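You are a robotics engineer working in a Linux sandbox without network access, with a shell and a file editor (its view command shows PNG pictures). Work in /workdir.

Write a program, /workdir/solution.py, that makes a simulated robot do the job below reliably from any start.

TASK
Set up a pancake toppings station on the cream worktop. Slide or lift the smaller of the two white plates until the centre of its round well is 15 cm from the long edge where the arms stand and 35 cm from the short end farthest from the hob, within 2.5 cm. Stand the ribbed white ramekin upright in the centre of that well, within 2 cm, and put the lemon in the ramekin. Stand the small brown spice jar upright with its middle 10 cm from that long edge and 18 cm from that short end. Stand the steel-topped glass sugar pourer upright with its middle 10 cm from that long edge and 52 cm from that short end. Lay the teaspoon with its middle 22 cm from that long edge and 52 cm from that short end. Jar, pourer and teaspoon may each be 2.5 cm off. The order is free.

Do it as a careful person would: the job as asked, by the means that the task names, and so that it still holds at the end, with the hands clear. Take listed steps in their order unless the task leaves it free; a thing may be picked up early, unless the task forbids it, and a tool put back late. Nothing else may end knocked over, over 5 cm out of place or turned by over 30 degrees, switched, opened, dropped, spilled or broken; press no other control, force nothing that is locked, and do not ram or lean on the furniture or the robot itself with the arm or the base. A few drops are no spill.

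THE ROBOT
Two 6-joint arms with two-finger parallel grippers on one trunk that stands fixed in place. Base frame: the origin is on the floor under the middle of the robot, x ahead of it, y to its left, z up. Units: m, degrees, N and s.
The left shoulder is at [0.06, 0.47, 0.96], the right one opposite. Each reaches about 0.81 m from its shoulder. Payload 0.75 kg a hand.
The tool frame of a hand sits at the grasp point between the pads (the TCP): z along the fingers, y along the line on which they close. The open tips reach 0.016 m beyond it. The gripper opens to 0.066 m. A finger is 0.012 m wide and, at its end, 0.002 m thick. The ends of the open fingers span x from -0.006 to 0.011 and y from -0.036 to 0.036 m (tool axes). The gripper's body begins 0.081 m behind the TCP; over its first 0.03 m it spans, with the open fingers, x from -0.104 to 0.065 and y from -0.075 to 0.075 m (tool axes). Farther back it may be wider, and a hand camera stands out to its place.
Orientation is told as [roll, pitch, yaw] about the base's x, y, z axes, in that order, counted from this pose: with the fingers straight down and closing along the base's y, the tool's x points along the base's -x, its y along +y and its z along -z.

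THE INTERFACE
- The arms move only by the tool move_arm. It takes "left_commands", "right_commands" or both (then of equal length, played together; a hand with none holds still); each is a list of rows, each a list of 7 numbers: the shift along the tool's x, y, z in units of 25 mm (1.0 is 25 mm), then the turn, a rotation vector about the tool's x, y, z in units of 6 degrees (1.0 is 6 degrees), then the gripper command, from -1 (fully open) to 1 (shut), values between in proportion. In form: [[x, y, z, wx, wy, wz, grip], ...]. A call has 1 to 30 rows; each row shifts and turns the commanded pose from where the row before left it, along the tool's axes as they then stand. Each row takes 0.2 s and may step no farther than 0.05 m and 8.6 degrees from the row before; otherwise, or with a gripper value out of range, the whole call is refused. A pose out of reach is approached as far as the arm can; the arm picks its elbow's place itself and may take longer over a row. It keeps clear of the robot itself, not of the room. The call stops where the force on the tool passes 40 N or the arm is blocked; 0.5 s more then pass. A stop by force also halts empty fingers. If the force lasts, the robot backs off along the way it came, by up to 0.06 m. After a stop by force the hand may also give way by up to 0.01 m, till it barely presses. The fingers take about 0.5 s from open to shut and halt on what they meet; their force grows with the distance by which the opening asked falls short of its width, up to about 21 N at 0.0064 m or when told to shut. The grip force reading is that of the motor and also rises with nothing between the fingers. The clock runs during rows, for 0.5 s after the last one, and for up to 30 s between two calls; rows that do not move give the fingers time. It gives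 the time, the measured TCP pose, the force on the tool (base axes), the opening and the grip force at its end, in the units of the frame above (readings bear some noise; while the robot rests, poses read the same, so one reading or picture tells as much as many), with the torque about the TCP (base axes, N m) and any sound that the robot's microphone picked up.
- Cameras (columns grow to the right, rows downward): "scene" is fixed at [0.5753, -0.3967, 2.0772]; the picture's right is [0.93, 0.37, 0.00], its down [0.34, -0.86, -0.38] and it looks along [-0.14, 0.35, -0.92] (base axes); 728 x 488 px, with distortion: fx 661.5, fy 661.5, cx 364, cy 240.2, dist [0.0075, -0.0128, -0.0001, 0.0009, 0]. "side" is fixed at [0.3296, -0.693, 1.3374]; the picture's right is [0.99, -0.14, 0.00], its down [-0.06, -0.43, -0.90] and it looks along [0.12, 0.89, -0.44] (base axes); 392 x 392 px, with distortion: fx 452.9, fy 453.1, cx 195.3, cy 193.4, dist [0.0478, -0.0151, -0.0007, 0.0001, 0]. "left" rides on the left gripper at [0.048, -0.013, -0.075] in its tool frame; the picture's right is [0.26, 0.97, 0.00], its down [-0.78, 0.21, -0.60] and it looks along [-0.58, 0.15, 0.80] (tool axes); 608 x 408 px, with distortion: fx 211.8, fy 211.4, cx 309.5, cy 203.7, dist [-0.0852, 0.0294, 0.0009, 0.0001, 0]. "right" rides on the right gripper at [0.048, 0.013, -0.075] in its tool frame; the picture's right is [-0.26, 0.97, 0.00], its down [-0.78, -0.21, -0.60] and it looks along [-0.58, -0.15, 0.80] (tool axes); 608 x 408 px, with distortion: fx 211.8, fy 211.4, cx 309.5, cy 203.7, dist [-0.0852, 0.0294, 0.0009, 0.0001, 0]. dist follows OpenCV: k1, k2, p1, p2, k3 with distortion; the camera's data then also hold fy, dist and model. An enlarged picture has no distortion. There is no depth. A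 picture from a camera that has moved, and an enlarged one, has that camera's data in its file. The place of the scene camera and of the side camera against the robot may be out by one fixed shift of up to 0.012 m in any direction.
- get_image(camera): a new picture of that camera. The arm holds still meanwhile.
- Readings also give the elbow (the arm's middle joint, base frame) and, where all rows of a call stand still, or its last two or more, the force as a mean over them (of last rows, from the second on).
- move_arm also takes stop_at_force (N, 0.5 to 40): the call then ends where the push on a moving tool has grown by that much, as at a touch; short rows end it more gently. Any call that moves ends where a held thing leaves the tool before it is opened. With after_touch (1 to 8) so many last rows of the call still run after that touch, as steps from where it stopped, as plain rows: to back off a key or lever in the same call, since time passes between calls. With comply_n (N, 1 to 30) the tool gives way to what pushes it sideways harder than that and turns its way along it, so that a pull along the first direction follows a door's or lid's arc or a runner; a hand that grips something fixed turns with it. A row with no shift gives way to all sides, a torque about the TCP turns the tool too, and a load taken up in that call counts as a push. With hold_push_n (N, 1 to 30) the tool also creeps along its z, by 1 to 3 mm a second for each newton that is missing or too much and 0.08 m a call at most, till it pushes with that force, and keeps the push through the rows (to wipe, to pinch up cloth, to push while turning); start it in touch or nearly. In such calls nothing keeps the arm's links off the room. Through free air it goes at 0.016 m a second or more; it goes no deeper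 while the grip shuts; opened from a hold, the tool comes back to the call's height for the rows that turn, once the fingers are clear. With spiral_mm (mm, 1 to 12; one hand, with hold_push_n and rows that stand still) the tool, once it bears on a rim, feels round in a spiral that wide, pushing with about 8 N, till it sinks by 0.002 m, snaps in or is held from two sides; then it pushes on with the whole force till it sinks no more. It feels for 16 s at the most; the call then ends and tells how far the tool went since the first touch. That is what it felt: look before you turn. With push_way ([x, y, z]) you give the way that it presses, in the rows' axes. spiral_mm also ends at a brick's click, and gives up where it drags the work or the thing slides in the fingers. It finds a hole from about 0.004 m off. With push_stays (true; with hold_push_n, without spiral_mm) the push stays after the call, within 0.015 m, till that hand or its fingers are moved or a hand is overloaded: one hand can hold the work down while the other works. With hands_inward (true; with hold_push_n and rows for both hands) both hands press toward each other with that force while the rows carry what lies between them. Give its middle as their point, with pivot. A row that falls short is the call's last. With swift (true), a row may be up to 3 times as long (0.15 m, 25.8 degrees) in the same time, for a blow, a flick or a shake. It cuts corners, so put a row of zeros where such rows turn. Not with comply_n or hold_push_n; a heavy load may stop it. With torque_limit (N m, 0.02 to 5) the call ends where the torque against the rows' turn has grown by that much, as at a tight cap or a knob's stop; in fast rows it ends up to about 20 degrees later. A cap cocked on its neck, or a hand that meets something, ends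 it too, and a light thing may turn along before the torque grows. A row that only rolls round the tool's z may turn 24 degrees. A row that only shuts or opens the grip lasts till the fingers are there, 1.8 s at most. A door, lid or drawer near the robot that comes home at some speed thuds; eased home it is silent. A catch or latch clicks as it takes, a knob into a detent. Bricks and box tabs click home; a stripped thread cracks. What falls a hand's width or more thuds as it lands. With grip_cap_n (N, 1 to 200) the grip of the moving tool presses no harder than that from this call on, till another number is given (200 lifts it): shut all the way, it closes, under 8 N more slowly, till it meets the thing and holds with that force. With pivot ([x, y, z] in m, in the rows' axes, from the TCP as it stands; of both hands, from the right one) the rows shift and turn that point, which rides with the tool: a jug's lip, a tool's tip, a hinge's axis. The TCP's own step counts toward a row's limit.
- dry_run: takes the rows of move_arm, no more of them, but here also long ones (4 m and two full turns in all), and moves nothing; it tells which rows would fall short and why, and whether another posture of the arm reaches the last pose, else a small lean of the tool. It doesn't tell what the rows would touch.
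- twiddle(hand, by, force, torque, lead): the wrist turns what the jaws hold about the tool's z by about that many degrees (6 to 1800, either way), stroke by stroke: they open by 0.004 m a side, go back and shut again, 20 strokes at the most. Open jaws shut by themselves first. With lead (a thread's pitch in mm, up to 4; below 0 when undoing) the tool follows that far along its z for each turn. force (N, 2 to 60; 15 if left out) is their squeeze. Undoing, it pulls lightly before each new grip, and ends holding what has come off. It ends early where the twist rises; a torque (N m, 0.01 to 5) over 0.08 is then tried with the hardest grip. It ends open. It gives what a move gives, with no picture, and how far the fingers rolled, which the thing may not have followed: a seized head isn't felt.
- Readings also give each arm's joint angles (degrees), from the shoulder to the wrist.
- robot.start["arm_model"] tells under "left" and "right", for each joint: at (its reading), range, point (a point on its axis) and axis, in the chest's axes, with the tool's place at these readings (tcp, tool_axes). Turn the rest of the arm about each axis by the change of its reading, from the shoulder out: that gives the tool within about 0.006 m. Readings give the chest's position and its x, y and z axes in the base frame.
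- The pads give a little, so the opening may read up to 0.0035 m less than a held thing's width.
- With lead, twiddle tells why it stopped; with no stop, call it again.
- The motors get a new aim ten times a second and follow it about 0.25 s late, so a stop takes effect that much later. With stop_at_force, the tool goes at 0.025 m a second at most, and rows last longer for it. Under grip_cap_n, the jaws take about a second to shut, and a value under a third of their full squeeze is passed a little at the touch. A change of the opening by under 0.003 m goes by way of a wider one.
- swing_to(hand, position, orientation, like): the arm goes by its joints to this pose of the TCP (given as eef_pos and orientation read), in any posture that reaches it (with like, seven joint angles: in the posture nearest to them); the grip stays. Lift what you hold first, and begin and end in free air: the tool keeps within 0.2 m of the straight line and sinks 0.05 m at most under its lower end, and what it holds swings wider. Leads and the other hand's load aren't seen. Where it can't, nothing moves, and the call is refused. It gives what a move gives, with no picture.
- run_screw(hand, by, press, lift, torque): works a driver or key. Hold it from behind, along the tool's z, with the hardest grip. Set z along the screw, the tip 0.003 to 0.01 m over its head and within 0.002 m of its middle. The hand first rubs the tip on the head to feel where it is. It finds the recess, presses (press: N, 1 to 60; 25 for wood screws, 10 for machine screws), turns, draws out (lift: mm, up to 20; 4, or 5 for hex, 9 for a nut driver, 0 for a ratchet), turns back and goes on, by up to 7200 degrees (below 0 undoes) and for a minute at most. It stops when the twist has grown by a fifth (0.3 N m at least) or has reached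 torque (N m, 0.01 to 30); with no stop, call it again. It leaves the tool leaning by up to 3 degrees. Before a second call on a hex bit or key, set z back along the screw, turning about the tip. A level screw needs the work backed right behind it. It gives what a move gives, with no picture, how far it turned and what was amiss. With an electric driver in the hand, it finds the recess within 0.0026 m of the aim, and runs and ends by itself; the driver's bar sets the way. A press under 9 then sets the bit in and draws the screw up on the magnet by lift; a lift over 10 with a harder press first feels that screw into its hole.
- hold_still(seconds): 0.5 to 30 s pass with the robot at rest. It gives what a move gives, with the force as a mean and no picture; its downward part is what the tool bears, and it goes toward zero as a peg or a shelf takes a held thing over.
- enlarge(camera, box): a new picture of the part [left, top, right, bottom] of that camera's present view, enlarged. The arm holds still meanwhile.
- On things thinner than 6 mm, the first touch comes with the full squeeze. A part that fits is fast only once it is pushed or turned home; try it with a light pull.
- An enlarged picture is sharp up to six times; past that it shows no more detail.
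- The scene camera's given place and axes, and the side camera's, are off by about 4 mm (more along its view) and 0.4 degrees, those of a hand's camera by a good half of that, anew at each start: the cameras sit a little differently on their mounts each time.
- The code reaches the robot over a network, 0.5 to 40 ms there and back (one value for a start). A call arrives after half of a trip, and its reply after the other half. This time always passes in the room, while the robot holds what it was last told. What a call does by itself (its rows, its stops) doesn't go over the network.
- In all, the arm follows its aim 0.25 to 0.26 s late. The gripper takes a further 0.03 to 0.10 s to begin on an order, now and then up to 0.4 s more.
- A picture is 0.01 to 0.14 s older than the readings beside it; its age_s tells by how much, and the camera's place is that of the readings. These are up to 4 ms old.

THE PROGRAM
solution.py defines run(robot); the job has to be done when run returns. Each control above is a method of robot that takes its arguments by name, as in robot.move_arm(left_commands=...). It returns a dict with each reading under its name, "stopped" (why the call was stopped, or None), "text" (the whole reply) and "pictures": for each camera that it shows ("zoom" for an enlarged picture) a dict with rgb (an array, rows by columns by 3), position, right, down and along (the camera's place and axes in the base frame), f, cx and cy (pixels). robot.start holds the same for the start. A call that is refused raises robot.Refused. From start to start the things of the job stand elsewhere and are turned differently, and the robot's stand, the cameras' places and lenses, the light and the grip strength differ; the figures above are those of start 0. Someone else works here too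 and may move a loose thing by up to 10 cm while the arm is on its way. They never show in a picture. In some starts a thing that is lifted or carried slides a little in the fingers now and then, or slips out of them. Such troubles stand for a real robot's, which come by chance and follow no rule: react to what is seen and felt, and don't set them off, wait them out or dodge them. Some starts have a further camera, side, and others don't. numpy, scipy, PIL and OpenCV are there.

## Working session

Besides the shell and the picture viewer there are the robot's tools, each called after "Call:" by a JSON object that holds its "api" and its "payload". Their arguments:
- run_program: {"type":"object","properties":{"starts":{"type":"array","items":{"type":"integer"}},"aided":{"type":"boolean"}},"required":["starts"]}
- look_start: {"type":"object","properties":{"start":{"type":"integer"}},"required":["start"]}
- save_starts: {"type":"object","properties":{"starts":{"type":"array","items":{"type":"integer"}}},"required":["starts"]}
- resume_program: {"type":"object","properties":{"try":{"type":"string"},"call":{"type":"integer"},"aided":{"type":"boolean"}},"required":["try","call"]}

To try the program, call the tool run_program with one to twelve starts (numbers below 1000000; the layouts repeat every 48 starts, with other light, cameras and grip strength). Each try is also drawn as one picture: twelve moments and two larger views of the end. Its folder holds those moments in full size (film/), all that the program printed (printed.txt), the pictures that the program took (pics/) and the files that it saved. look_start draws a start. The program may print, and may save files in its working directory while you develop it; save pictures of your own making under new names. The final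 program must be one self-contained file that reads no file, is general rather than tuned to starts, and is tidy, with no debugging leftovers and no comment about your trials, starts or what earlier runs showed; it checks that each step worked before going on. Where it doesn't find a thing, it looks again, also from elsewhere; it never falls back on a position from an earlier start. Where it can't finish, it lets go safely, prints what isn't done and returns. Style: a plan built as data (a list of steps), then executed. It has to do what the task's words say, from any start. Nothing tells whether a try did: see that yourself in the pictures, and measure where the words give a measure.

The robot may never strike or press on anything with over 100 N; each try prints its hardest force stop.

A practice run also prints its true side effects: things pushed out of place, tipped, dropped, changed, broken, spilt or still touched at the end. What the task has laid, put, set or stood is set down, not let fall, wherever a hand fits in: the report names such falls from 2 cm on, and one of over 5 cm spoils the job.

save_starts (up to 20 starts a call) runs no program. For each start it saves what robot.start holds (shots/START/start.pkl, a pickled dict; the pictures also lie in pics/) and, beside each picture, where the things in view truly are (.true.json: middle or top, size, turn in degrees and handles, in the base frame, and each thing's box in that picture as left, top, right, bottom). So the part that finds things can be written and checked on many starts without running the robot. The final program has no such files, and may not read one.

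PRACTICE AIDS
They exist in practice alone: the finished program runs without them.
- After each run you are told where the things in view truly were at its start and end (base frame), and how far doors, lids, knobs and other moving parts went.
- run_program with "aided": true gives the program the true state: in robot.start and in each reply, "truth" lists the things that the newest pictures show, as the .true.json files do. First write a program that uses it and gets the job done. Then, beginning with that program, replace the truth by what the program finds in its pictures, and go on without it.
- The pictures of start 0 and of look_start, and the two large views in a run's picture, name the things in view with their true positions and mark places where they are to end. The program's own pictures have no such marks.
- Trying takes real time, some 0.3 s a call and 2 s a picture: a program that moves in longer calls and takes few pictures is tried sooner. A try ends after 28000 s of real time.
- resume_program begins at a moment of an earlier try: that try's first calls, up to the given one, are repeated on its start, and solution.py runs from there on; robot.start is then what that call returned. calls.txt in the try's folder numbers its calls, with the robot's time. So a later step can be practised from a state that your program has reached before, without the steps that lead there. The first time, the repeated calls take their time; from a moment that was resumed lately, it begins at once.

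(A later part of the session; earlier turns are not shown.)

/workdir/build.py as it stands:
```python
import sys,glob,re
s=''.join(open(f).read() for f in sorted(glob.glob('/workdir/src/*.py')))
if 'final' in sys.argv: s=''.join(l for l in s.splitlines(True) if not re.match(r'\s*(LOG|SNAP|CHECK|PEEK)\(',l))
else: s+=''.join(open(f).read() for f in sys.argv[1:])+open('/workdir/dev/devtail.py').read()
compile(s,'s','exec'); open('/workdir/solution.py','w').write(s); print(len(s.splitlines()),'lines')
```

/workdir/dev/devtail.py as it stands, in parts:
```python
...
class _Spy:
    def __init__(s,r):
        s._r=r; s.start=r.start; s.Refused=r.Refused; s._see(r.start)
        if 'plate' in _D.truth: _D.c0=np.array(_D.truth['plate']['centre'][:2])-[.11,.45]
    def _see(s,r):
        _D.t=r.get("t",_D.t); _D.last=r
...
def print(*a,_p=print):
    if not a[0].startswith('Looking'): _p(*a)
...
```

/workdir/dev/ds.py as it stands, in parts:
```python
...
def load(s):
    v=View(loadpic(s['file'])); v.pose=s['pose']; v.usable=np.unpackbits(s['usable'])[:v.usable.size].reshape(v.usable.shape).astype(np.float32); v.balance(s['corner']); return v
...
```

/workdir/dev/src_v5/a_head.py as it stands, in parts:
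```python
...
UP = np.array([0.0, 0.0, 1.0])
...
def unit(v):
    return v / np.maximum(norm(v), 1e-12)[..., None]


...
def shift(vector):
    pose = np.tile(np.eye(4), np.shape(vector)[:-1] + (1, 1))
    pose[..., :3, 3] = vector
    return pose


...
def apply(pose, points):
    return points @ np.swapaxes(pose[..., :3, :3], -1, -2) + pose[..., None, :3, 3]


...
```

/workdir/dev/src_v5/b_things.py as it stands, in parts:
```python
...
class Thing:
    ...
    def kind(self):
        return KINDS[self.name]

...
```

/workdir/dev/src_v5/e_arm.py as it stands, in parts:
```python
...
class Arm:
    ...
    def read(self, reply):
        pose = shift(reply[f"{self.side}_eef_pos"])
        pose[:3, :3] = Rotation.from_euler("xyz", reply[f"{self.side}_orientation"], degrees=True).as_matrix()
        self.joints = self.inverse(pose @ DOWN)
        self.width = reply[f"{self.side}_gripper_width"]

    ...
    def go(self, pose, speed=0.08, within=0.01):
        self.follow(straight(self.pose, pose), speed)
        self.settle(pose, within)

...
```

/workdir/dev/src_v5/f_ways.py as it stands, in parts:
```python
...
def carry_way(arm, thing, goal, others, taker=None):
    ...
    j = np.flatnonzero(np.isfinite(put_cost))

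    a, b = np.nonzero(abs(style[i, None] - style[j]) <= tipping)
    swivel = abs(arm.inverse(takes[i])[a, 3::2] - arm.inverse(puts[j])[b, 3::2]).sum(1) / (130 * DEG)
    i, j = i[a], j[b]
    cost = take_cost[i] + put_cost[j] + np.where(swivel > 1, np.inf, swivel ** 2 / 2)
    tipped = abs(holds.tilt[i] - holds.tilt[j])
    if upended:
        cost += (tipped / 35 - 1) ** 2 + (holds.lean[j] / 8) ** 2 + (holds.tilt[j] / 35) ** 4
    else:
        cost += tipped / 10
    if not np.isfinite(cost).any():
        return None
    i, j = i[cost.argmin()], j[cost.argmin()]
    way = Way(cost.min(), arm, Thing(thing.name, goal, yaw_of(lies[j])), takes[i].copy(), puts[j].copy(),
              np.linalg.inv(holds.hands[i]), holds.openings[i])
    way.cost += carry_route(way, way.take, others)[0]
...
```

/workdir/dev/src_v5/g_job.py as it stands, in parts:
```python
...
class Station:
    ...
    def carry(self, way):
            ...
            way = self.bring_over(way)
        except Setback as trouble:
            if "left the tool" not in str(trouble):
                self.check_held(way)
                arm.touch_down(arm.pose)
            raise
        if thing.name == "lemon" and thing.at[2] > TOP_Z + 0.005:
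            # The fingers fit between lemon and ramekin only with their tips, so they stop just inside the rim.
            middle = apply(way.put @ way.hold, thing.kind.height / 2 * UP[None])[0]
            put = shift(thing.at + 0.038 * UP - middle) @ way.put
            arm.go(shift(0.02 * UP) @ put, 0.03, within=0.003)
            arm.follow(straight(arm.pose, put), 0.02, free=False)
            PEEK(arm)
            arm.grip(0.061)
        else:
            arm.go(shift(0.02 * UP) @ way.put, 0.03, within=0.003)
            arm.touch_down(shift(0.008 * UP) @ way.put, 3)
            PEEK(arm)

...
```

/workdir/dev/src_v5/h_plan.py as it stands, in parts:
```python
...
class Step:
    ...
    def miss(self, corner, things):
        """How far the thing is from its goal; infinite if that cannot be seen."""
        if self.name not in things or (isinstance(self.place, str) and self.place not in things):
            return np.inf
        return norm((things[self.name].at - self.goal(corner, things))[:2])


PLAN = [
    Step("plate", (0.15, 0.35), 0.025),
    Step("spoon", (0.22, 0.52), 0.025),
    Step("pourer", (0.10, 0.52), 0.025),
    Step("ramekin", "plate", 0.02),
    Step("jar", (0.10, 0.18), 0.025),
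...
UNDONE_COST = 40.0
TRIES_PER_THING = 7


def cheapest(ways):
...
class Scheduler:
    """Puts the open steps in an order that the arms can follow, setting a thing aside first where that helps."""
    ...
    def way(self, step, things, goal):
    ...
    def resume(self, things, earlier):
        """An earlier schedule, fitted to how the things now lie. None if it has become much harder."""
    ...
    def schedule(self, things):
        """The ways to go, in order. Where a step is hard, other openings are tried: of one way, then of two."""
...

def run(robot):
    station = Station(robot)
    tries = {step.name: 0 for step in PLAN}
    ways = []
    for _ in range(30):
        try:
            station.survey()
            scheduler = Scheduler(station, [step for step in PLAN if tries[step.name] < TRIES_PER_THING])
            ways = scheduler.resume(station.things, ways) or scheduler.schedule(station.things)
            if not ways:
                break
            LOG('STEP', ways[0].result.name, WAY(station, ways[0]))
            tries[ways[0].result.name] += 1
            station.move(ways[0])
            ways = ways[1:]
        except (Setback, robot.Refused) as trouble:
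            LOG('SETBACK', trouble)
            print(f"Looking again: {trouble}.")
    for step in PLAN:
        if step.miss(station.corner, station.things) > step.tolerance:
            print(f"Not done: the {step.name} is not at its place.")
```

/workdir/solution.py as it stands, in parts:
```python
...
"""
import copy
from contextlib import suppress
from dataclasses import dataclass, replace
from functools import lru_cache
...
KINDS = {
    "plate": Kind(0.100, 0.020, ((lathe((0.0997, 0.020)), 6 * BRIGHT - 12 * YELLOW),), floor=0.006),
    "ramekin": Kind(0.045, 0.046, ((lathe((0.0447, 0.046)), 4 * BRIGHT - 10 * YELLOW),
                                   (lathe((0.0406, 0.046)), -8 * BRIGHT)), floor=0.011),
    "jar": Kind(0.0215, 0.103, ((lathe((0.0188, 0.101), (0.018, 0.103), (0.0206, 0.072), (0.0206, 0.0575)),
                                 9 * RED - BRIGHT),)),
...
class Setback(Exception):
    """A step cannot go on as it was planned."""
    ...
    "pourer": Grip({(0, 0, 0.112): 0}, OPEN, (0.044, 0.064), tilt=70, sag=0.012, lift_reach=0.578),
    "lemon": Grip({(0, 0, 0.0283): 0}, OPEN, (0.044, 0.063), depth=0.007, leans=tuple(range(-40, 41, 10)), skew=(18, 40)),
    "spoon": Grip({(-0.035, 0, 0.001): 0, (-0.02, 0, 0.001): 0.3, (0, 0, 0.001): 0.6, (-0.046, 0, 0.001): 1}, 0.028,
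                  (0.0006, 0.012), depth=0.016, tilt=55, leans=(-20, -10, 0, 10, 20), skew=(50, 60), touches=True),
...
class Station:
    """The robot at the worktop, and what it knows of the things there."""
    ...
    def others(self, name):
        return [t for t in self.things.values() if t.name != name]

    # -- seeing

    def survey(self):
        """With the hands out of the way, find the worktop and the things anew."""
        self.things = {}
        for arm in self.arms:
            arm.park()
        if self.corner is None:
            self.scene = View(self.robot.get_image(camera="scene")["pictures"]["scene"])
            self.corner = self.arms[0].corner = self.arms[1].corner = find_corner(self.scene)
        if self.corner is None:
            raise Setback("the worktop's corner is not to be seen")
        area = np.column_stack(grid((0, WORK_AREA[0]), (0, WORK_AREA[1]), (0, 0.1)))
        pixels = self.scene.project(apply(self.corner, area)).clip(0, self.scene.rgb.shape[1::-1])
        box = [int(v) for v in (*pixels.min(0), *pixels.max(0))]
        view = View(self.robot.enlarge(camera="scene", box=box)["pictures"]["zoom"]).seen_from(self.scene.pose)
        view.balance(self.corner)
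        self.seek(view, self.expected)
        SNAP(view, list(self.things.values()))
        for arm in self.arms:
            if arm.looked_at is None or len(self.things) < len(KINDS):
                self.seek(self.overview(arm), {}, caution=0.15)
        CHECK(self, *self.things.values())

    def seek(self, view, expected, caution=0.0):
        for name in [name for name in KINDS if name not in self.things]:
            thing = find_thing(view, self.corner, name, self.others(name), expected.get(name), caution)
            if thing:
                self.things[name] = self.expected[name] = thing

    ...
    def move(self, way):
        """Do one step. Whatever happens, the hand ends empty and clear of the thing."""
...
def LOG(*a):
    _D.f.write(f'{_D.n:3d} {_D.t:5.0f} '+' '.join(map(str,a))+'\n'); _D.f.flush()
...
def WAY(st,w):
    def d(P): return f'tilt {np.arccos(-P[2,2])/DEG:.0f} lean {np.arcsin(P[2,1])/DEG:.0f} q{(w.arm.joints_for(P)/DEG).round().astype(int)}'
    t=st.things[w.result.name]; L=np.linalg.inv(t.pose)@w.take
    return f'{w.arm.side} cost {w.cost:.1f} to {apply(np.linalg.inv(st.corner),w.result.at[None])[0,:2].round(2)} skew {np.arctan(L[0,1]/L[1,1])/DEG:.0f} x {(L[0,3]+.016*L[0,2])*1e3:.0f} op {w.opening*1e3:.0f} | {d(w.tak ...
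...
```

```bash
cd /workdir && for r in runs/02[0-3]*; do echo -n "$r "; grep -h "STEP lemon" $r/log.txt | tail -1 | cut -c1-200; ./sm "$(basename $r)" | tail -1 | grep -o "lem.*"; done 2>/dev/null | paste - - | cut -c6-220
```

```text
020_start31 runs/021_start1 lem 172 z 0.878	runs/021_start15 lem 219 z 0.878
021_start16 lem 370 z 0.878	runs/021_start34 lem 333 z 0.878
022_start49 201   304 STEP lemon right cost 1.0 to [0.15 0.35] skew -0 x 1 op 66 | tilt 10 lean 0 q[ 22 -36  47  -1  89 -20] | tilt 20 lean 0 q[ 48 -36  45   7  62 -12]	lem 1/t23 z 0.895
022_start54 206   301 STEP lemon right cost 1.1 to [0.15 0.36] skew -0 x 8 op 66 | tilt 35 lean 0 q[ 16 -36  53  18  41 -27] | tilt 10 lean 0 q[ 45 -35  43   6  74 -15]	lem 2/t33 z 0.897
022_start58 243   380 STEP lemon right cost 2.2 to [0.14 0.35] skew 0 x -5 op 66 | tilt 22 lean 20 q[ 16 -30  38   2  61  66] | tilt 30 lean 0 q[ 48 -35  47  -3  50  11]	lem 2/t37 z 0.897
022_start60 242   366 STEP lemon right cost 1.0 to [0.15 0.35] skew 0 x 8 op 66 | tilt 35 lean 0 q[ 18 -34  49   8  38  -8] | tilt 10 lean 0 q[ 47 -38  47   4  69 -12]	lem 2/t26 z 0.896
022_start62 197   287 STEP lemon right cost 3.3 to [0.15 0.35] skew -10 x -9 op 66 | tilt 57 lean 20 q[ 35 -21  36 -41  27  80] | tilt 30 lean 0 q[ 56 -32  40 -13  56  35]	lem 1/t30 z 0.895
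022_start63 285   430 STEP lemon right cost 1.1 to [0.15 0.36] skew 0 x 1 op 66 | tilt 25 lean -20 q[ 21 -35  49 -28  65 -54] | tilt 15 lean 0 q[ 39 -38  48   7  67 -46]	lem 2/t41 z 0.897
022_start64 228   351 STEP lemon right cost 0.9 to [0.15 0.35] skew -0 x 8 op 66 | tilt 40 lean 0 q[ 19 -33  50 -19  36  26] | tilt 5 lean 0 q[ 45 -40  51  -4  75  24]	lem 4/t37 z 0.896
022_start69 200   327 STEP lemon right cost 1.2 to [0.15 0.35] skew -0 x 8 op 66 | tilt 41 lean -10 q[  7 -32  50  19  36 -52] | tilt 15 lean 0 q[ 39 -37  48   4  68 -36]	lem 2/t28 z 0.895
022_start76 281   440 STEP lemon right cost 1.0 to [0.15 0.35] skew 0 x 8 op 66 | tilt 35 lean 0 q[ 26 -38  56  -8  35   9] | tilt 10 lean 0 q[ 49 -37  45  -3  70   8]	lem 2/t34 z 0.896
022_start77 170   248 STEP lemon right cost 1.1 to [0.15 0.35] skew 0 x 7 op 66 | tilt 30 lean 0 q[ 13 -50  77  17  34 -29] | tilt 10 lean 0 q[ 46 -37  45   6  70 -18]	lem 1/t19 z 0.895
022_start79 219   324 STEP lemon right cost 1.2 to [0.14 0.35] skew 0 x -8 op 66 | tilt 41 lean 10 q[ 26 -30  46 -34  40  52] | tilt 15 lean 0 q[ 53 -37  48 -19  69  34]	lem 1/t35 z 0.896
022_start82 250   386 STEP lemon right cost 2.3 to [0.25 0.07] skew -10 x 7 op 66 | tilt 27 lean -10 q[ 45 -36  50  19  55 -59] | tilt 27 lean -10 q[ 12 -50  76  30  54 -93]	lem 10/t44 z 1.107
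023_start48 217   339 STEP lemon right cost 2.2 to [0.16 0.35] skew 0 x 9 op 66 | tilt 50 lean 0 q[ 39 -28  46 -40  30  55] | tilt 30 lean 0 q[ 55 -32  42 -10  51  22]	lem 1/t19 z 0.896
023_start50 211   323 STEP lemon right cost 3.1 to [0.15 0.35] skew 10 x 8 op 66 | tilt 48 lean -30 q[ 25 -24  37  35  37 -86] | tilt 20 lean 0 q[ 46 -34  41  13  67 -35]	lem 1/t36 z 0.896
023_start51 180   290 STEP lemon right cost 0.9 to [0.15 0.35] skew 0 x 7 op 66 | tilt 30 lean 0 q[  4 -38  55  21  50 -37] | tilt 0 lean 0 q[ 43 -37  44   2  85 -37]	lem 3/t39 z 0.897
023_start53 177   257 STEP lemon right cost 1.4 to [0.16 0.34] skew -0 x 8 op 66 | tilt 45 lean 0 q[ 29 -33  53 -39  34  53] | tilt 20 lean 0 q[ 53 -34  42 -12  64  28]	lem 3/t37 z 0.896
023_start55 195   295 STEP lemon right cost 2.2 to [0.15 0.36] skew 0 x 6 op 66 | tilt 22 lean -10 q[ 22 -33  44 -12  58  -3] | tilt 30 lean 0 q[ 49 -33  43  -2  50  -4]	lem 1/t17 z 0.911
023_start57 179   256 STEP lemon right cost 1.4 to [0.15 0.35] skew 0 x 8 op 66 | tilt 40 lean 0 q[ 25 -38  59  31  36 -43] | tilt 20 lean 0 q[ 46 -34  42  12  65 -26]	lem 3/t26 z 0.895
023_start59 164   232 STEP lemon right cost 2.4 to [0.15 0.35] skew 10 x 8 op 66 | tilt 48 lean -20 q[ 24 -25  39  37  40 -80] | tilt 20 lean 0 q[ 48 -33  40   6  65 -22]	lem 4/t37 z 0.897
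023_start66 176   258 STEP lemon right cost 2.1 to [0.15 0.36] skew 0 x 5 op 66 | tilt 25 lean -20 q[ 25 -34  46 -14  55 -23] | tilt 30 lean 0 q[ 53 -32  41   4  51  -8]	lem 1/t29 z 0.909
023_start70 217   314 STEP lemon right cost 1.0 to [0.14 0.36] skew 0 x -8 op 66 | tilt 35 lean 0 q[ 19 -40  61 -28  41  50] | tilt 10 lean 0 q[ 50 -38  47  -5  71  38]	lem 3/t35 z 0.896
023_start73 250   381 STEP lemon right cost 1.8 to [0.15 0.36] skew 0 x 9 op 66 | tilt 51 lean 10 q[ 34 -25  40 -31  30  52] | tilt 20 lean 0 q[ 52 -33  41  -6  64  14]	lem 6/t35 z 0.897
023_start80 162   238 STEP lemon right cost 1.1 to [0.15 0.36] skew 0 x -7 op 66 | tilt 25 lean 0 q[ 17 -35  49 -24  68  72] | tilt 0 lean 0 q[ 44 -36  42   0  85  65]	lem 4/t37 z 0.896
023_start82 237   361 STEP lemon right cost 2.2 to [0.15 0.35] skew 10 x 8 op 66 | tilt 44 lean -20 q[ 28 -29  45  39  44 -84] | tilt 20 lean 0 q[ 46 -34  42  14  67 -35]	lem 2/t26 z 0.909
```

```bash
cd /workdir && python3 -c "
import cv2,numpy as np
a=cv2.imread('runs/023_start55/film.png')[820:900,860:1200]
b=cv2.imread('runs/023_start55/pics/262_zoom.png'); print(b.shape)
c=cv2.imread('runs/023_start55/pics/255_right.png'); d=cv2.imread('runs/023_start55/pics/258_right.png')
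a=cv2.resize(a,None,fx=3.5,fy=3.5,interpolation=cv2.INTER_CUBIC)
o=np.zeros((280+408,1216,3),np.uint8); o[:280,:a.shape[1]]=a; o[280:,:608]=c; o[280:,608:]=d
cv2.imwrite('v/a.png',o)"; W=220 ./lg '023_start55' '.' 205 230; ls start0/pics; python3 -c "
import json;print(json.load(open('/workdir/shots/0/pics/000_scene.true.json')))" | cut -c1-2500
```

```text
(485, 728, 3)
== runs/023_start55
205 mv r [0.654 -0.28 0.886] err [-0.5 -0.1 0.6 -0 -0.2 0.3] q [22 -33 44 -12 58 -4] lead [0 0 0] h [1 -1] F [-20 -7 1]
206 peek lemon [0.648, -0.279, 0.878] tilt 0 yaw 29.0 [0.85, 0.907] hand [0.65 -0.276 0.886] w 0.0659
207 grip r 0 -> 0.0519
208 mv r [0.655 -0.28 0.91] err [-0.1 -0.4 -5.1 -0.3 0.9 -0.4] q [22 -33 40 -12 63 -4] lead [-0 0 5] h [-1 -1] F [-3 -2 -9]
209 look r jump [0.2 0.1 0.3 0 -0.1 0] n 2 res [0.1, 0.1] e [-1 0.1 -0.1 2.7 -0.1 0.7 2.8 -4.7 0.5]
209 in hand [-2 0 1 0 -3 0] 0.54
209 peek lemon [0.648, -0.279, 0.897] tilt 1 yaw 29.0 [0.868, 0.927] hand [0.651 -0.277 0.905] w 0.0519
209 route 0.7 [24 25 25 26 46 79 79 80]
210 mv r [0.615 -0.206 0.912] err [-0 -0.1 -3 -0.1 -0.2 -0] q [29 -38 48 -9 58 -3] lead [-0 0 8] h [-1 1] F [25 12 -2]
211 look r jump [-0.1 -0.2 0 -0 0 -0] n 2 res [0.1, 0.1] e [-1 0.1 -0.1 2.7 -0 0.7 2.8 -4.8 0.5]
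211 in hand [-2 -0 1 -0 -3 -0] 0.58
211 peek lemon [0.608, -0.205, 0.901] tilt 3 yaw 35.0 [0.87, 0.932] hand [0.611 -0.202 0.909] w 0.0519
211 route 0.7 [26 26 32 47 72 80 80 81]
212 mv r [0.574 -0.132 0.933] err [0.2 -1.1 1.3 -0.6 -0.1 0.2] q [36 -40 47 -7 58 -3] lead [-0 2 7] h [-1 -1] F [1 0 -8]
213 look r jump [-0.5 0.7 1.2 0.1 0.1 -0] n 5 res [0.0, 0.1, 0.1, 0.1, 0.1] e [-1 0.1 -0.2 2.8 0.1 0.8 2.7 -4.6 0.7]
213 in hand [-1 -0 1 -0 -3 -0] 0.59
213 peek lemon [0.569, -0.132, 0.927] tilt 6 yaw 42.0 [0.893, 0.961] hand [0.57 -0.129 0.936] w 0.0519
213 route 0.7 [34 48 62 80 81 81 81 82]
214 mv r [0.535 -0.06 0.967] err [0.1 1.6 6.3 0.3 -0.6 0.1] q [43 -40 41 -4 61 -3] lead [-0 -0 0] h [1 -1] F [-15 -14 -4]
215 look r jump [1 1.1 0.5 0 -0.1 0.1] n 7 res [0.2, 0.5, 0.5, 0.4, 0.3, 0.9, 1.2] e [-1.1 0.1 -0.2 2.9 -0 0.6 2.5 -3 1.2]
215 in hand [-2 -0 1 -0 -3 -0] 0.6
215 peek lemon [0.53, -0.057, 0.964] tilt 11 yaw 48.0 [0.927, 1.002] hand [0.532 -0.053 0.974] w 0.0519
215 route 0.5 [82 82 82 82 82 82 83 83]
216 mv r [0.497 0.009 0.969] err [0.3 -0.2 -0.6 -0.2 -0.1 -0.2] q [49 -36 36 -2 60 -3] lead [-1 0 1] h [1 -1] F [-14 -16 -4]
217 look r jump [-0 0.5 0.2 0 0 0.1] n 6 res [0.4, 0.3, 1.0, 1.1, 0.6, 0.8] e [-1.2 0.1 -0.2 3 -0 0.4 2.5 -2.5 1.2]
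217 in hand [-1 -0 1 -0 -3 -0] 0.55
217 peek lemon [0.491, 0.009, 0.959] tilt 14 yaw 54.0 [0.919, 0.998] hand [0.494 0.013 0.968] w 0.0519
218 mv r [0.496 0.009 0.935] err [-0.5 -0.2 -1.7 -0.4 -0 0.1] q [49 -35 42 -2 54 -3] lead [-0 0 3] h [1 1] F [-2 -2 3]
219 mv r [0.496 0.009 0.915] err [-0.5 1.9 4.4 0.5 -0.3 0.6] q [49 -35 44 -1 51 -4] lead [-0 0 3] h [1 1] contact F [3 5 6]
220 peek lemon [0.49, 0.011, 0.911] tilt 17 yaw 58.0 [0.87, 0.952] hand [0.492 0.014 0.92] w 0.0515
221 grip r 0.061 -> 0.0612
222 mv r [0.471 -0.02 0.979] err [-0.1 -0.2 0.1 0.5 0.1 0.2] q [48 -47 54 -1 53 -4] lead [0 0 0] h [-1 1] F [14 17 1]
223 peek lemon [0.49, 0.011, 0.911] tilt 17 yaw 59.0 [0.87, 0.952] hand [0.468 -0.017 0.98] w 0.0612
224 mv r [0.471 -0.021 1.036] err [0.9 -1 2.3 -0.1 -0.2 -0.2] q [48 -47 43 -1 64 -4] lead [0 0 0] h [-0 -1] F [-7 -8 -7]
225 mv r [0.14 -0.2 1.1] err [-0.9 -1.5 7.8 0.8 -1.4 0.1] q [76 -94 86 -4 97 1] lead [0 0 0] h [-1 1] F [4 12 6]
226 grip r 0.066 -> 0.0659
227 cand plate [0.505 0.001 0.85] 0.94 0.94
227 cand plate [0.505 0.001 0.85] 0.5 0.94
227 cand ramekin [0.496 0.008 0.856] 0.28 0.55
227 cand ramekin [0.496 0.008 0.856] 0.25 0.55
227 cand jar [0.455 -0.17 0.85] 0.79 0.9
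227 cand jar [0.455 -0.17 0.85] 0.12 0.9
227 cand pourer [0.457 0.169 0.85] 0.9 0.83
227 cand pourer [0.457 0.169 0.85] 0.35 0.83
227 cand lemon [0.501 0.016 0.867] 0.94 0.9
227 cand lemon [0.5 0.016 0.867] 0.4 0.91
227 cand spoon [0.581 0.167 0.85] 0.71 0.72
227 cand spoon [0.581 0.167 0.85] 0.45 0.72
227 SURVEY plate [151 355 0] e[1 2] ramekin [142 361 6] e[1 1] jar [102 184 0] e[2 1] pourer [103 522 0] e[2 2] lemon [147 369 17] e[7 8] y-4 spoon [226 521 0] e[0 2] y1
227 RESULT pla 3 jar 3 pou 1 spo 6 ram 11 lem 1/t17 z 0.911
000_left.json
000_left.png
000_right.json
000_right.png
000_scene.json
000_scene.png
000_side.json
000_side.png
{'time_s': 0.0, 'things': [{'name': 'side plate', 'centre': [0.41, 0.15, 0.86], 'size': [0.2, 0.197, 0.02], 'yaw': 180.0, 'tilt': 0, 'foot_top_z': [0.85, 0.87], 'box': [331, 165, 430, 255]}, {'name': 'island worktop', 'top': [0.68, 0.5, 0.85], 'size': [0.72, 1.52], 'yaw': 180.0}, {'name': 'ramekin', 'centre': [0.461, -0.147, 0.873], 'size': [0.09, 0.088, 0.046], 'yaw': 164.0, 'tilt': 0, 'foot_top_z': [0.85, 0.896], 'box': [322, 326, 372, 379]}, {'name': 'spice jar', 'centre': [0.56, -0.251, 0.9], 'size': [0.043, 0.043, 0.1], 'yaw': -72.0, 'tilt': 0, 'foot_top_z': [0.85, 0.95], 'box': [364, 417, 390, 441]}, {'name': 'sugar pourer', 'centre': [0.568, 0.306, 0.917], 'size': [0.068, 0.068, 0.135], 'yaw': 97.0, 'tilt': 0, 'foot_top_z': [0.85, 0.985], 'box': [461, 134, 503, 191]}, {'name': 'lemon', 'centre': [0.649, -0.085, 0.878], 'size': [0.084, 0.058, 0.057], 'yaw': -161.0, 'tilt': 0, 'foot_top_z': [0.85, 0.907], 'box': [432, 343, 477, 376]}, {'name': 'teaspoon', 'centre': [0.609, 0.085, 0.857], 'size': [0.14, 0.029, 0.014], 'yaw': -90.0, 'tilt': 0, 'foot_top_z': [0.85, 0.864], 'handles': [[0.609, 0.104, 0.857]], 'box': [447, 244, 475, 306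]}, {'name': 'lid', 'centre': [0.56, -0.251, 0.944], 'size': [0.039, 0.039, 0.018], 'yaw': -72.0, 'tilt': 0, 'foot_top_z': [0.935, 0.953], 'box': [366, 410, 389, 436]}]}
```

View /workdir/v/a.png

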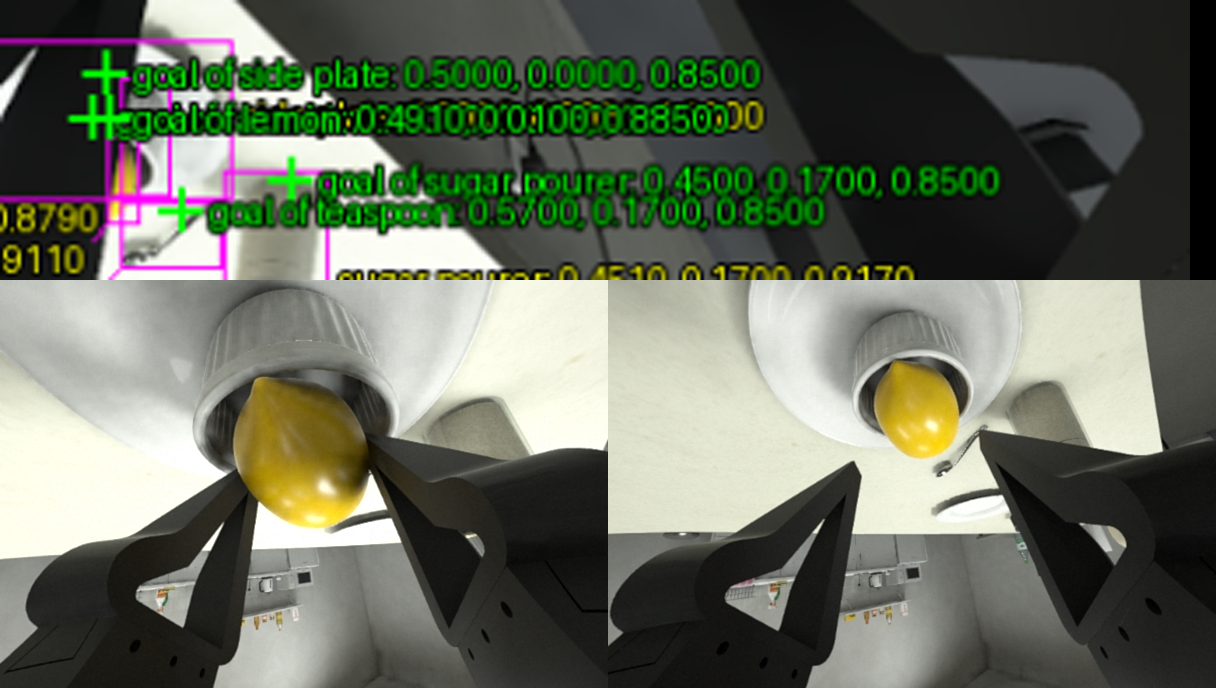

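```bash
cd /workdir && ls runs/023_start66/pics runs/023_start82/pics | grep png; python3 -c "
import cv2,numpy as np,glob
rows=[]
for s in (66,82):
    f=sorted(glob.glob(f'runs/023_start{s}/pics/*right.png'))[-3:]
    rows.append(np.hstack([cv2.imread(x)[:300,100:520] for x in f]))
cv2.imwrite('v/a.png',np.vstack(rows))"; for s in 66 82; do ./pl "023_start$s" lemon 'peek|mv|in hand' | tail -5; done; grep -h RESULT runs/01[5-9]*/log.txt | grep -o "lem.*" | awk '{print $NF}' | sort | uniq -c
```

```text
000_left.png
000_right.png
000_scene.png
000_side.png
007_scene.png
008_zoom.png
010_left.png
014_right.png
018_left.png
021_left.png
023_left.png
025_left.png
034_left.png
041_left.png
046_zoom.png
049_left.png
051_left.png
052_left.png
056_zoom.png
059_left.png
061_left.png
063_left.png
065_left.png
069_left.png
072_left.png
075_left.png
078_left.png
081_left.png
083_left.png
089_left.png
093_left.png
097_zoom.png
100_left.png
102_left.png
104_left.png
106_left.png
112_left.png
120_left.png
122_left.png
125_left.png
130_left.png
134_left.png
139_zoom.png
141_right.png
144_right.png
146_right.png
148_right.png
153_right.png
158_right.png
160_right.png
162_right.png
168_right.png
171_right.png
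176_zoom.png
178_right.png
180_right.png
182_right.png
184_right.png
188_right.png
191_right.png
193_right.png
195_right.png
201_right.png
204_right.png
207_zoom.png
210_right.png
212_right.png
214_right.png
216_right.png
219_right.png
223_right.png
226_right.png
228_right.png
230_right.png
232_right.png
237_right.png
240_right.png
244_zoom.png
000_left.png
000_right.png
000_scene.png
000_side.png
007_scene.png
008_zoom.png
010_left.png
014_right.png
018_left.png
020_left.png
022_left.png
025_left.png
029_zoom.png
032_left.png
034_left.png
036_left.png
039_left.png
047_left.png
054_left.png
059_zoom.png
062_left.png
064_left.png
066_left.png
069_left.png
076_left.png
084_left.png
089_zoom.png
091_left.png
094_left.png
096_left.png
098_left.png
104_left.png
112_left.png
114_left.png
116_left.png
124_left.png
128_left.png
132_zoom.png
135_left.png
137_left.png
139_left.png
141_left.png
149_left.png
156_left.png
160_zoom.png
163_left.png
165_left.png
167_left.png
169_left.png
172_left.png
175_left.png
178_left.png
180_left.png
182_left.png
184_left.png
191_left.png
194_left.png
196_zoom.png
199_right.png
201_right.png
203_right.png
205_right.png
209_right.png
212_right.png
215_right.png
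217_right.png
219_right.png
221_right.png
230_right.png
233_right.png
237_zoom.png
240_right.png
242_right.png
244_right.png
246_right.png
249_right.png
253_right.png
255_right.png
258_right.png
260_right.png
265_right.png
268_right.png
272_zoom.png
274_right.png
276_right.png
278_right.png
280_right.png
283_right.png
288_right.png
291_right.png
294_right.png
297_right.png
300_right.png
305_zoom.png
199 peek lemon [0.45, 0.056, 0.96] tilt 30 yaw -126.0 [0.912, 1.007]
200 mv r [0.452 0.046 0.933] err [-1 2 -6.2 0 -0.2 0.2] q [53 -35 41 3 53 -8] lead [1 0 6] h [-1 1] F [18 24 -1]
201 mv r [0.452 0.046 0.933] err [-0.1 -0.1 -1.5 -0.2 0.2 0.1] q [53 -35 41 3 54 -7] lead [1 0 8] h [-1 -1] F [1 1 -9]
202 mv r [0.452 0.046 0.913] err [0.3 -1.9 0.8 0.1 -0.1 -0.3] q [53 -35 44 3 51 -7] lead [1 0 8] h [1 1] contact F [3 5 2]
203 peek lemon [0.45, 0.052, 0.91] tilt 30 yaw -126.0 [0.862, 0.958]
258 in
258 peek lemon [0.447, -0.001, 0.956] tilt 27 yaw 91.0 [0.909, 1.003]
259 mv r [0.44 0.004 0.931] err [0.6 -1.3 -2.2 0 0.2 0] q [46 -35 38 14 71 -33] lead [-1 1 1] h [0.9 1] F [3 4 4]
260 mv r [0.44 0.004 0.911] err [0.9 -0.1 3.8 0.4 -0.1 -0.1] q [46 -35 40 14 68 -34] lead [-1 1 1] h [1 1] contact F [8 7 9]
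261 peek lemon [0.45, -0.003, 0.909] tilt 27 yaw 91.0 [0.862, 0.955]
      2 0.895
      9 0.896
      1 0.897
      1 0.898
      2 0.908
      1 0.91
```

View /workdir/v/a.png

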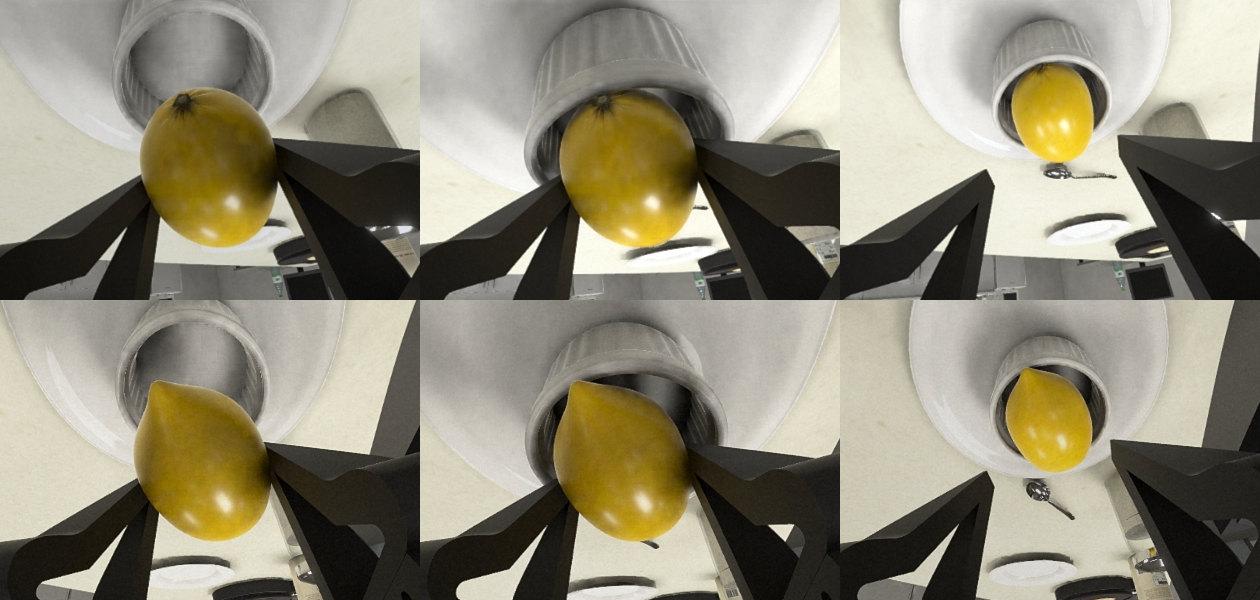

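```bash
cd /workdir && grep SURVEY runs/023_start55/log.txt | tail -3 | cut -c1-110; ./pl '023_start55' ramekin 'peek|mv|in hand|sunk' | tail -12; cat > /tmp/e.py <<'E'
import sys; sys.path.append('dev'); from ed import *
rep('g','''            middle = apply(way.put @ way.hold, thing.kind.height / 2 * UP[None])[0]
            put = shift(thing.at + 0.038 * UP - middle) @ way.put
            arm.go(shift(0.02 * UP) @ put, 0.03, within=0.003)
''','''            # The lemon comes in from the side of its upper end, so that the lower one clears the rim.
            lie = way.put @ way.hold
            middle = apply(lie, thing.kind.height / 2 * UP[None])[0]
            upper = unit(lie[:3, 0] * [1, 1, 0]) * np.sign(lie[2, 0])
            put = shift(thing.at + 0.038 * UP + 0.004 * upper - middle) @ way.put
            arm.go(shift(0.02 * UP + 0.006 * upper) @ put, 0.03, within=0.003)
''')
rep('f','cost += (tipped / 35 - 1) ** 2 +','cost += (tipped / 35 - 1) ** 2 + 1.5 * (tipped < 20) +')
E
python3 /tmp/e.py && python3 build.py; for s in 55 66 82; do grep -n "enlarge" runs/023_start$s/calls.txt | tail -2; done
```

```text
162   248 SURVEY plate [151 355   0] e[1 2] ramekin [146 365   6] e[1 2] jar [338 167   0] e[1 0] pourer [103 
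195   295 SURVEY plate [151 355   0] e[1 2] ramekin [146 365   6] e[1 2] jar [102 184   0] e[2 1] pourer [103 
227   342 SURVEY plate [151 355   0] e[1 2] ramekin [142 361   6] e[1 1] jar [102 184   0] e[2 1] pourer [103 
146 mv r [0.439 -0.057 0.935] err [0.3 1 -0.7 0 0 0.1] q [44 -49 64 13 55 -39] lead [-2 2 4] h [1 -1] F [-13 -14 -5]
147 in
147 peek ramekin [0.475, -0.065, 0.92] tilt 3 yaw 108.0 [0.894, 0.946]
148 mv r [0.461 0.014 0.935] err [0.8 -0.8 -2.6 -0 0 0] q [47 -33 36 12 67 -38] lead [-2 3 6] h [1 -1] F [-18 -22 -5]
149 in
149 peek ramekin [0.496, 0.008, 0.917] tilt 3 yaw 113.0 [0.891, 0.943]
150 mv r [0.46 0.014 0.917] err [0.1 0.8 -0.1 -0.2 -0.3 -0] q [48 -32 38 12 64 -38] lead [-2 2 6] h [1 1] F [2 2 4]
151 mv r [0.46 0.014 0.905] err [-1.9 1.5 0.1 -0 0.3 0.2] q [48 -32 39 12 63 -39] lead [-2 2 6] h [1 1] contact F [2 3 4]
152 sunk 10.5 z 0.8947 [-5.6, -5.8, 3.0]
153 sunk 1.7 z 0.893 [-4.4, -4.6, 5.3]
154 sunk 0.1 z 0.8929 [-1.2, 0.0, 6.4]
155 peek ramekin [0.495, 0.012, 0.88] tilt 1 yaw 114.0 [0.856, 0.904]
1529 lines
195:195 295.3 s enlarge
227:227 341.7 s enlarge
176:176 257.7 s enlarge
210:210 305.7 s enlarge
237:237 361.2 s enlarge
268:268 406.4 s enlarge
```

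Call:
{"api": "resume_program", "payload": {"try": "023_start55", "call": 195, "aided": true}}

```text
start 55: the program ran to its end; ended at 295 s after 0 calls; force stops 0; side effects: none; picture: runs/024_start55/film.png
truly, at the start (base frame, m): side plate middle [0.46, 0.1, 0.86], turned 180.0 degrees; island worktop top [0.73, 0.45, 0.85], turned 180.0 degrees; ramekin middle [0.396, -0.292, 0.873], turned 91.0 degrees; spice jar middle [0.687, -0.183, 0.9], turned -71.0 degrees; sugar pourer middle [0.494, 0.28, 0.917], turned 167.0 degrees; lemon middle [0.648, -0.279, 0.878], turned 29.0 degrees; teaspoon middle [0.61, 0.103, 0.857], turned -90.0 degrees; lid middle [0.687, -0.183, 0.944], turned -71.0 degrees
truly, at the end (base frame, m): side plate middle [0.5, 0.003, 0.86], turned -179.0 degrees; island worktop top [0.73, 0.45, 0.85], turned 180.0 degrees; ramekin middle [0.495, 0.013, 0.879], turned 114.0 degrees; spice jar middle [0.45, -0.167, 0.9], turned -31.0 degrees; sugar pourer middle [0.451, 0.17, 0.917], turned 156.0 degrees; lemon middle [0.648, -0.279, 0.878], turned 29.0 degrees; teaspoon middle [0.576, 0.169, 0.857], turned 13.0 degrees; lid middle [0.45, -0.167, 0.944], turned -31.0 degrees
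Traceback (most recent call last):
  File "solution.py", line 1526, in run
    try: _run(_Spy(robot))
         ~~~~^^^^^^^^^^^^^
  File "solution.py", line 1437, in run
    station = Station(robot)
  File "solution.py", line 1087, in __init__
    self.arms = [Arm(robot, "left"), Arm(robot, "right")]
                 ~~~^^^^^^^^^^^^^^^
  File "solution.py", line 587, in __init__
    self.mount = np.linalg.inv(self.pose) @ View(robot.start["pictures"][side]).pose
                                                 ~~~~~~~~~~~~~~~~~~~~~~~^^^^^^
KeyError: 'left'
```

Call:
{"api": "resume_program", "payload": {"try": "023_start66", "call": 176, "aided": true}}

```text
start 66: the program ran to its end; ended at 258 s after 0 calls; force stops 0; side effects: none; picture: runs/025_start66/film.png
truly, at the start (base frame, m): side plate middle [0.41, 0.15, 0.86], turned 180.0 degrees; island worktop top [0.68, 0.5, 0.85], turned 180.0 degrees; ramekin middle [0.437, -0.123, 0.873], turned -26.0 degrees; spice jar middle [0.446, -0.229, 0.9], turned -136.0 degrees; sugar pourer middle [0.671, 0.229, 0.917], turned -29.0 degrees; lemon middle [0.648, -0.245, 0.878], turned -134.0 degrees; teaspoon middle [0.617, 0.101, 0.857], turned -90.0 degrees; lid middle [0.446, -0.229, 0.944], turned -136.0 degrees
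truly, at the end (base frame, m): side plate middle [0.454, 0.049, 0.86], turned -178.0 degrees; island worktop top [0.68, 0.5, 0.85], turned 180.0 degrees; ramekin middle [0.451, 0.055, 0.879], turned 3.0 degrees; spice jar middle [0.398, -0.12, 0.9], turned -126.0 degrees; sugar pourer middle [0.392, 0.21, 0.917], turned 27.0 degrees; lemon middle [0.648, -0.245, 0.878], turned -134.0 degrees; teaspoon middle [0.525, 0.217, 0.857], turned -67.0 degrees; lid middle [0.398, -0.12, 0.944], turned -126.0 degrees
Traceback (most recent call last):
  File "solution.py", line 1526, in run
    try: _run(_Spy(robot))
         ~~~~^^^^^^^^^^^^^
  File "solution.py", line 1437, in run
    station = Station(robot)
  File "solution.py", line 1087, in __init__
    self.arms = [Arm(robot, "left"), Arm(robot, "right")]
                 ~~~^^^^^^^^^^^^^^^
  File "solution.py", line 587, in __init__
    self.mount = np.linalg.inv(self.pose) @ View(robot.start["pictures"][side]).pose
                                                 ~~~~~~~~~~~~~~~~~~~~~~~^^^^^^
KeyError: 'left'
```

Call:
{"api": "resume_program", "payload": {"try": "023_start82", "call": 237, "aided": true}}

```text
start 82: the program ran to its end; ended at 361 s after 0 calls; force stops 0; side effects: none; picture: runs/026_start82/film.png
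truly, at the start (base frame, m): side plate middle [0.41, 0.1, 0.86], turned -180.0 degrees; island worktop top [0.68, 0.45, 0.85], turned -180.0 degrees; ramekin middle [0.335, -0.267, 0.873], turned -87.0 degrees; spice jar middle [0.606, -0.201, 0.9], turned -74.0 degrees; sugar pourer middle [0.691, 0.234, 0.917], turned 56.0 degrees; lemon middle [0.606, -0.074, 0.878], turned 100.0 degrees; teaspoon middle [0.542, 0.021, 0.857], turned -90.0 degrees; lid middle [0.606, -0.201, 0.944], turned -74.0 degrees
truly, at the end (base frame, m): side plate middle [0.452, -0.003, 0.86], turned -174.0 degrees; island worktop top [0.68, 0.45, 0.85], turned -180.0 degrees; ramekin middle [0.449, -0.002, 0.879], turned -65.0 degrees; spice jar middle [0.401, -0.169, 0.9], turned -54.0 degrees; sugar pourer middle [0.399, 0.168, 0.917], turned 26.0 degrees; lemon middle [0.606, -0.074, 0.878], turned 100.0 degrees; teaspoon middle [0.513, 0.167, 0.857], turned -82.0 degrees; lid middle [0.401, -0.169, 0.944], turned -54.0 degrees
Traceback (most recent call last):
  File "solution.py", line 1526, in run
    try: _run(_Spy(robot))
         ~~~~^^^^^^^^^^^^^
  File "solution.py", line 1437, in run
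    station = Station(robot)
  File "solution.py", line 1087, in __init__
    self.arms = [Arm(robot, "left"), Arm(robot, "right")]
                 ~~~^^^^^^^^^^^^^^^
  File "solution.py", line 587, in __init__
    self.mount = np.linalg.inv(self.pose) @ View(robot.start["pictures"][side]).pose
                                                 ~~~~~~~~~~~~~~~~~~~~~~~^^^^^^
KeyError: 'left'
```

```bash
cd /workdir && python3 - <<'E'
p='dev/devtail.py'; s=open(p).read()
s=s.replace("""s._see(r.start)
""","""s._see(r.start)
        if 'left' not in r.start['pictures']: s.start={**r.start,'pictures':{h:r.get_image(camera=h)['pictures'][h] for h in('left','right')}}
""",1)
open(p,'w').write(s)
E
python3 build.py
```

```text
1530 lines
```

Call:
{"api": "resume_program", "payload": {"try": "023_start55", "call": 195, "aided": true}}

```text
start 55: the program ran to its end; ended at 365 s after 50 calls; force stops 0; side effects: none; picture: runs/027_start55/film.png
truly, at the start (base frame, m): side plate middle [0.46, 0.1, 0.86], turned 180.0 degrees; island worktop top [0.73, 0.45, 0.85], turned 180.0 degrees; ramekin middle [0.396, -0.292, 0.873], turned 91.0 degrees; spice jar middle [0.687, -0.183, 0.9], turned -71.0 degrees; sugar pourer middle [0.494, 0.28, 0.917], turned 167.0 degrees; lemon middle [0.648, -0.279, 0.878], turned 29.0 degrees; teaspoon middle [0.61, 0.103, 0.857], turned -90.0 degrees; lid middle [0.687, -0.183, 0.944], turned -71.0 degrees
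truly, at the end (base frame, m): side plate middle [0.5, 0.003, 0.86], turned -179.0 degrees; island worktop top [0.73, 0.45, 0.85], turned 180.0 degrees; ramekin middle [0.495, 0.013, 0.879], turned 114.0 degrees; spice jar middle [0.45, -0.167, 0.9], turned -31.0 degrees; sugar pourer middle [0.451, 0.17, 0.917], turned 156.0 degrees; lemon middle [0.495, 0.012, 0.894], turned 42.0 degrees; teaspoon middle [0.576, 0.169, 0.857], turned 13.0 degrees; lid middle [0.45, -0.167, 0.944], turned -31.0 degrees
```

Call:
{"api": "resume_program", "payload": {"try": "023_start66", "call": 176, "aided": true}}

```text
start 66: the program ran to its end; ended at 325 s after 51 calls; force stops 0; side effects: none; picture: runs/028_start66/film.png
truly, at the start (base frame, m): side plate middle [0.41, 0.15, 0.86], turned 180.0 degrees; island worktop top [0.68, 0.5, 0.85], turned 180.0 degrees; ramekin middle [0.437, -0.123, 0.873], turned -26.0 degrees; spice jar middle [0.446, -0.229, 0.9], turned -136.0 degrees; sugar pourer middle [0.671, 0.229, 0.917], turned -29.0 degrees; lemon middle [0.648, -0.245, 0.878], turned -134.0 degrees; teaspoon middle [0.617, 0.101, 0.857], turned -90.0 degrees; lid middle [0.446, -0.229, 0.944], turned -136.0 degrees
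truly, at the end (base frame, m): side plate middle [0.454, 0.049, 0.86], turned -178.0 degrees; island worktop top [0.68, 0.5, 0.85], turned 180.0 degrees; ramekin middle [0.45, 0.056, 0.879], turned 4.0 degrees; spice jar middle [0.398, -0.12, 0.9], turned -126.0 degrees; sugar pourer middle [0.392, 0.21, 0.917], turned 27.0 degrees; lemon middle [0.449, 0.058, 0.897], turned -126.0 degrees; teaspoon middle [0.525, 0.217, 0.857], turned -67.0 degrees; lid middle [0.398, -0.12, 0.944], turned -126.0 degrees
```

Call:
{"api": "resume_program", "payload": {"try": "023_start82", "call": 237, "aided": true}}

```text
start 82: the program ran to its end; ended at 423 s after 47 calls; force stops 0; side effects: none; picture: runs/029_start82/film.png
truly, at the start (base frame, m): side plate middle [0.41, 0.1, 0.86], turned -180.0 degrees; island worktop top [0.68, 0.45, 0.85], turned -180.0 degrees; ramekin middle [0.335, -0.267, 0.873], turned -87.0 degrees; spice jar middle [0.606, -0.201, 0.9], turned -74.0 degrees; sugar pourer middle [0.691, 0.234, 0.917], turned 56.0 degrees; lemon middle [0.606, -0.074, 0.878], turned 100.0 degrees; teaspoon middle [0.542, 0.021, 0.857], turned -90.0 degrees; lid middle [0.606, -0.201, 0.944], turned -74.0 degrees
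truly, at the end (base frame, m): side plate middle [0.452, -0.003, 0.86], turned -174.0 degrees; island worktop top [0.68, 0.45, 0.85], turned -180.0 degrees; ramekin middle [0.449, -0.003, 0.879], turned -65.0 degrees; spice jar middle [0.401, -0.169, 0.9], turned -54.0 degrees; sugar pourer middle [0.399, 0.168, 0.917], turned 26.0 degrees; lemon middle [0.448, -0.004, 0.897], turned 94.0 degrees; teaspoon middle [0.513, 0.167, 0.857], turned -82.0 degrees; lid middle [0.401, -0.169, 0.944], turned -54.0 degrees
```

```bash
cd /workdir && cat > /tmp/e.py <<'E'
import sys; sys.path.append('dev'); from ed import *
p='src/h_plan.py'; s=open(p).read()
s=s[:s.index('def run(robot):')]+'''def execute(station, plan):
    """Survey, do the next open step, and so on, until a survey shows nothing left that can be done."""
    tries, ways, searches = Counter(), [], 0
    for _ in range(ROUNDS):
        try:
            station.survey()
            scheduler = Scheduler(station, [step for step in plan if tries[step.name] < TRIES_PER_THING])
            ways = scheduler.resume(station.things, ways) or scheduler.schedule(station.things)
            if ways:
                LOG('STEP', ways[0].result.name, WAY(station, ways[0]))
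                tries[ways[0].result.name] += 1
                station.move(ways[0])
                ways = ways[1:]
            elif station.unseen and searches < 2:
                searches += 1
                raise Setback(f"the {station.unseen[0]} is not to be seen")
            else:
                return
        except (Setback, station.robot.Refused) as trouble:
            LOG('SETBACK', trouble)
            print(f"Looking again: {trouble}.")


def run(robot):
    station = Station(robot)
    execute(station, PLAN)
    for step in PLAN:
        if step.miss(station.corner, station.things) > step.tolerance:
            print(f"Not done: the {step.name} is not seen at its place.")
'''
s=s.replace("TRIES_PER_THING = 7\n","TRIES_PER_THING = 7\nROUNDS = 30\n")
open(p,'w').write(s)
rep('a','import copy\n','import copy\nfrom collections import Counter\n')
rep('g','''        return [t for t in self.things.values() if t.name != name]
''','''        return [t for t in self.things.values() if t.name != name]

    @property
    def unseen(self):
        return [name for name in KINDS if name not in self.things]
''')
rep('g','or len(self.things) < len(KINDS):','or self.unseen:')
rep('g','for name in [name for name in KINDS if name not in self.things]:','for name in self.unseen:')
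rep('f','''(0.044, 0.063), depth=0.007, leans=tuple(range(-40, 41, 10)), skew=(18, 40)),''','''(0.044, 0.063), depth=0.007, leans=tuple(range(-40, 41, 10)),
                  skew=(18, 40)),''')
E
python3 /tmp/e.py && python3 build.py final && awk 'length>120{print FILENAME": "FNR": "length}' solution.py; python3 -m pyflakes solution.py 2>&1 | head; python3 - <<'E'
import ast,re,collections
s=open('/workdir/solution.py').read(); t=ast.parse(s)
words=collections.Counter(re.findall(r'\w+',s))
for n in ast.walk(t):
    if isinstance(n,(ast.FunctionDef,ast.ClassDef)) and words[n.name]<2: print('unused def',n.name)
    if isinstance(n,ast.FunctionDef):
        st={x.id for x in ast.walk(n) if isinstance(x,ast.Name) and isinstance(x.ctx,ast.Store)}|{a.arg for a in n.args.args}
        ld={x.id for x in ast.walk(n) if isinstance(x,ast.Name) and isinstance(x.ctx,ast.Load)}
        if st-ld-{'_'}: print(n.name,st-ld)
    if isinstance(n,ast.Attribute) and isinstance(n.ctx,ast.Store) and words[n.attr]<2: print('attr',n.attr)
for n in t.body:
    if isinstance(n,ast.Assign):
        for x in ast.walk(n.targets[0]):
            if isinstance(x,ast.Name) and words[x.id]<2: print('const',x.id)
    if isinstance(n,(ast.Import,ast.ImportFrom)):
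        for a in n.names:
            if words[a.asname or a.name]<2: print('imp',a.name)
E
python3 build.py; rm -rf dev/src_v5; cp -r src dev/src_v5
```

```text
1451 lines
python3.13: No module named pyflakes
unused def run
check_held {'self'}
let_go {'self'}
slide {'self'}
1545 lines
```

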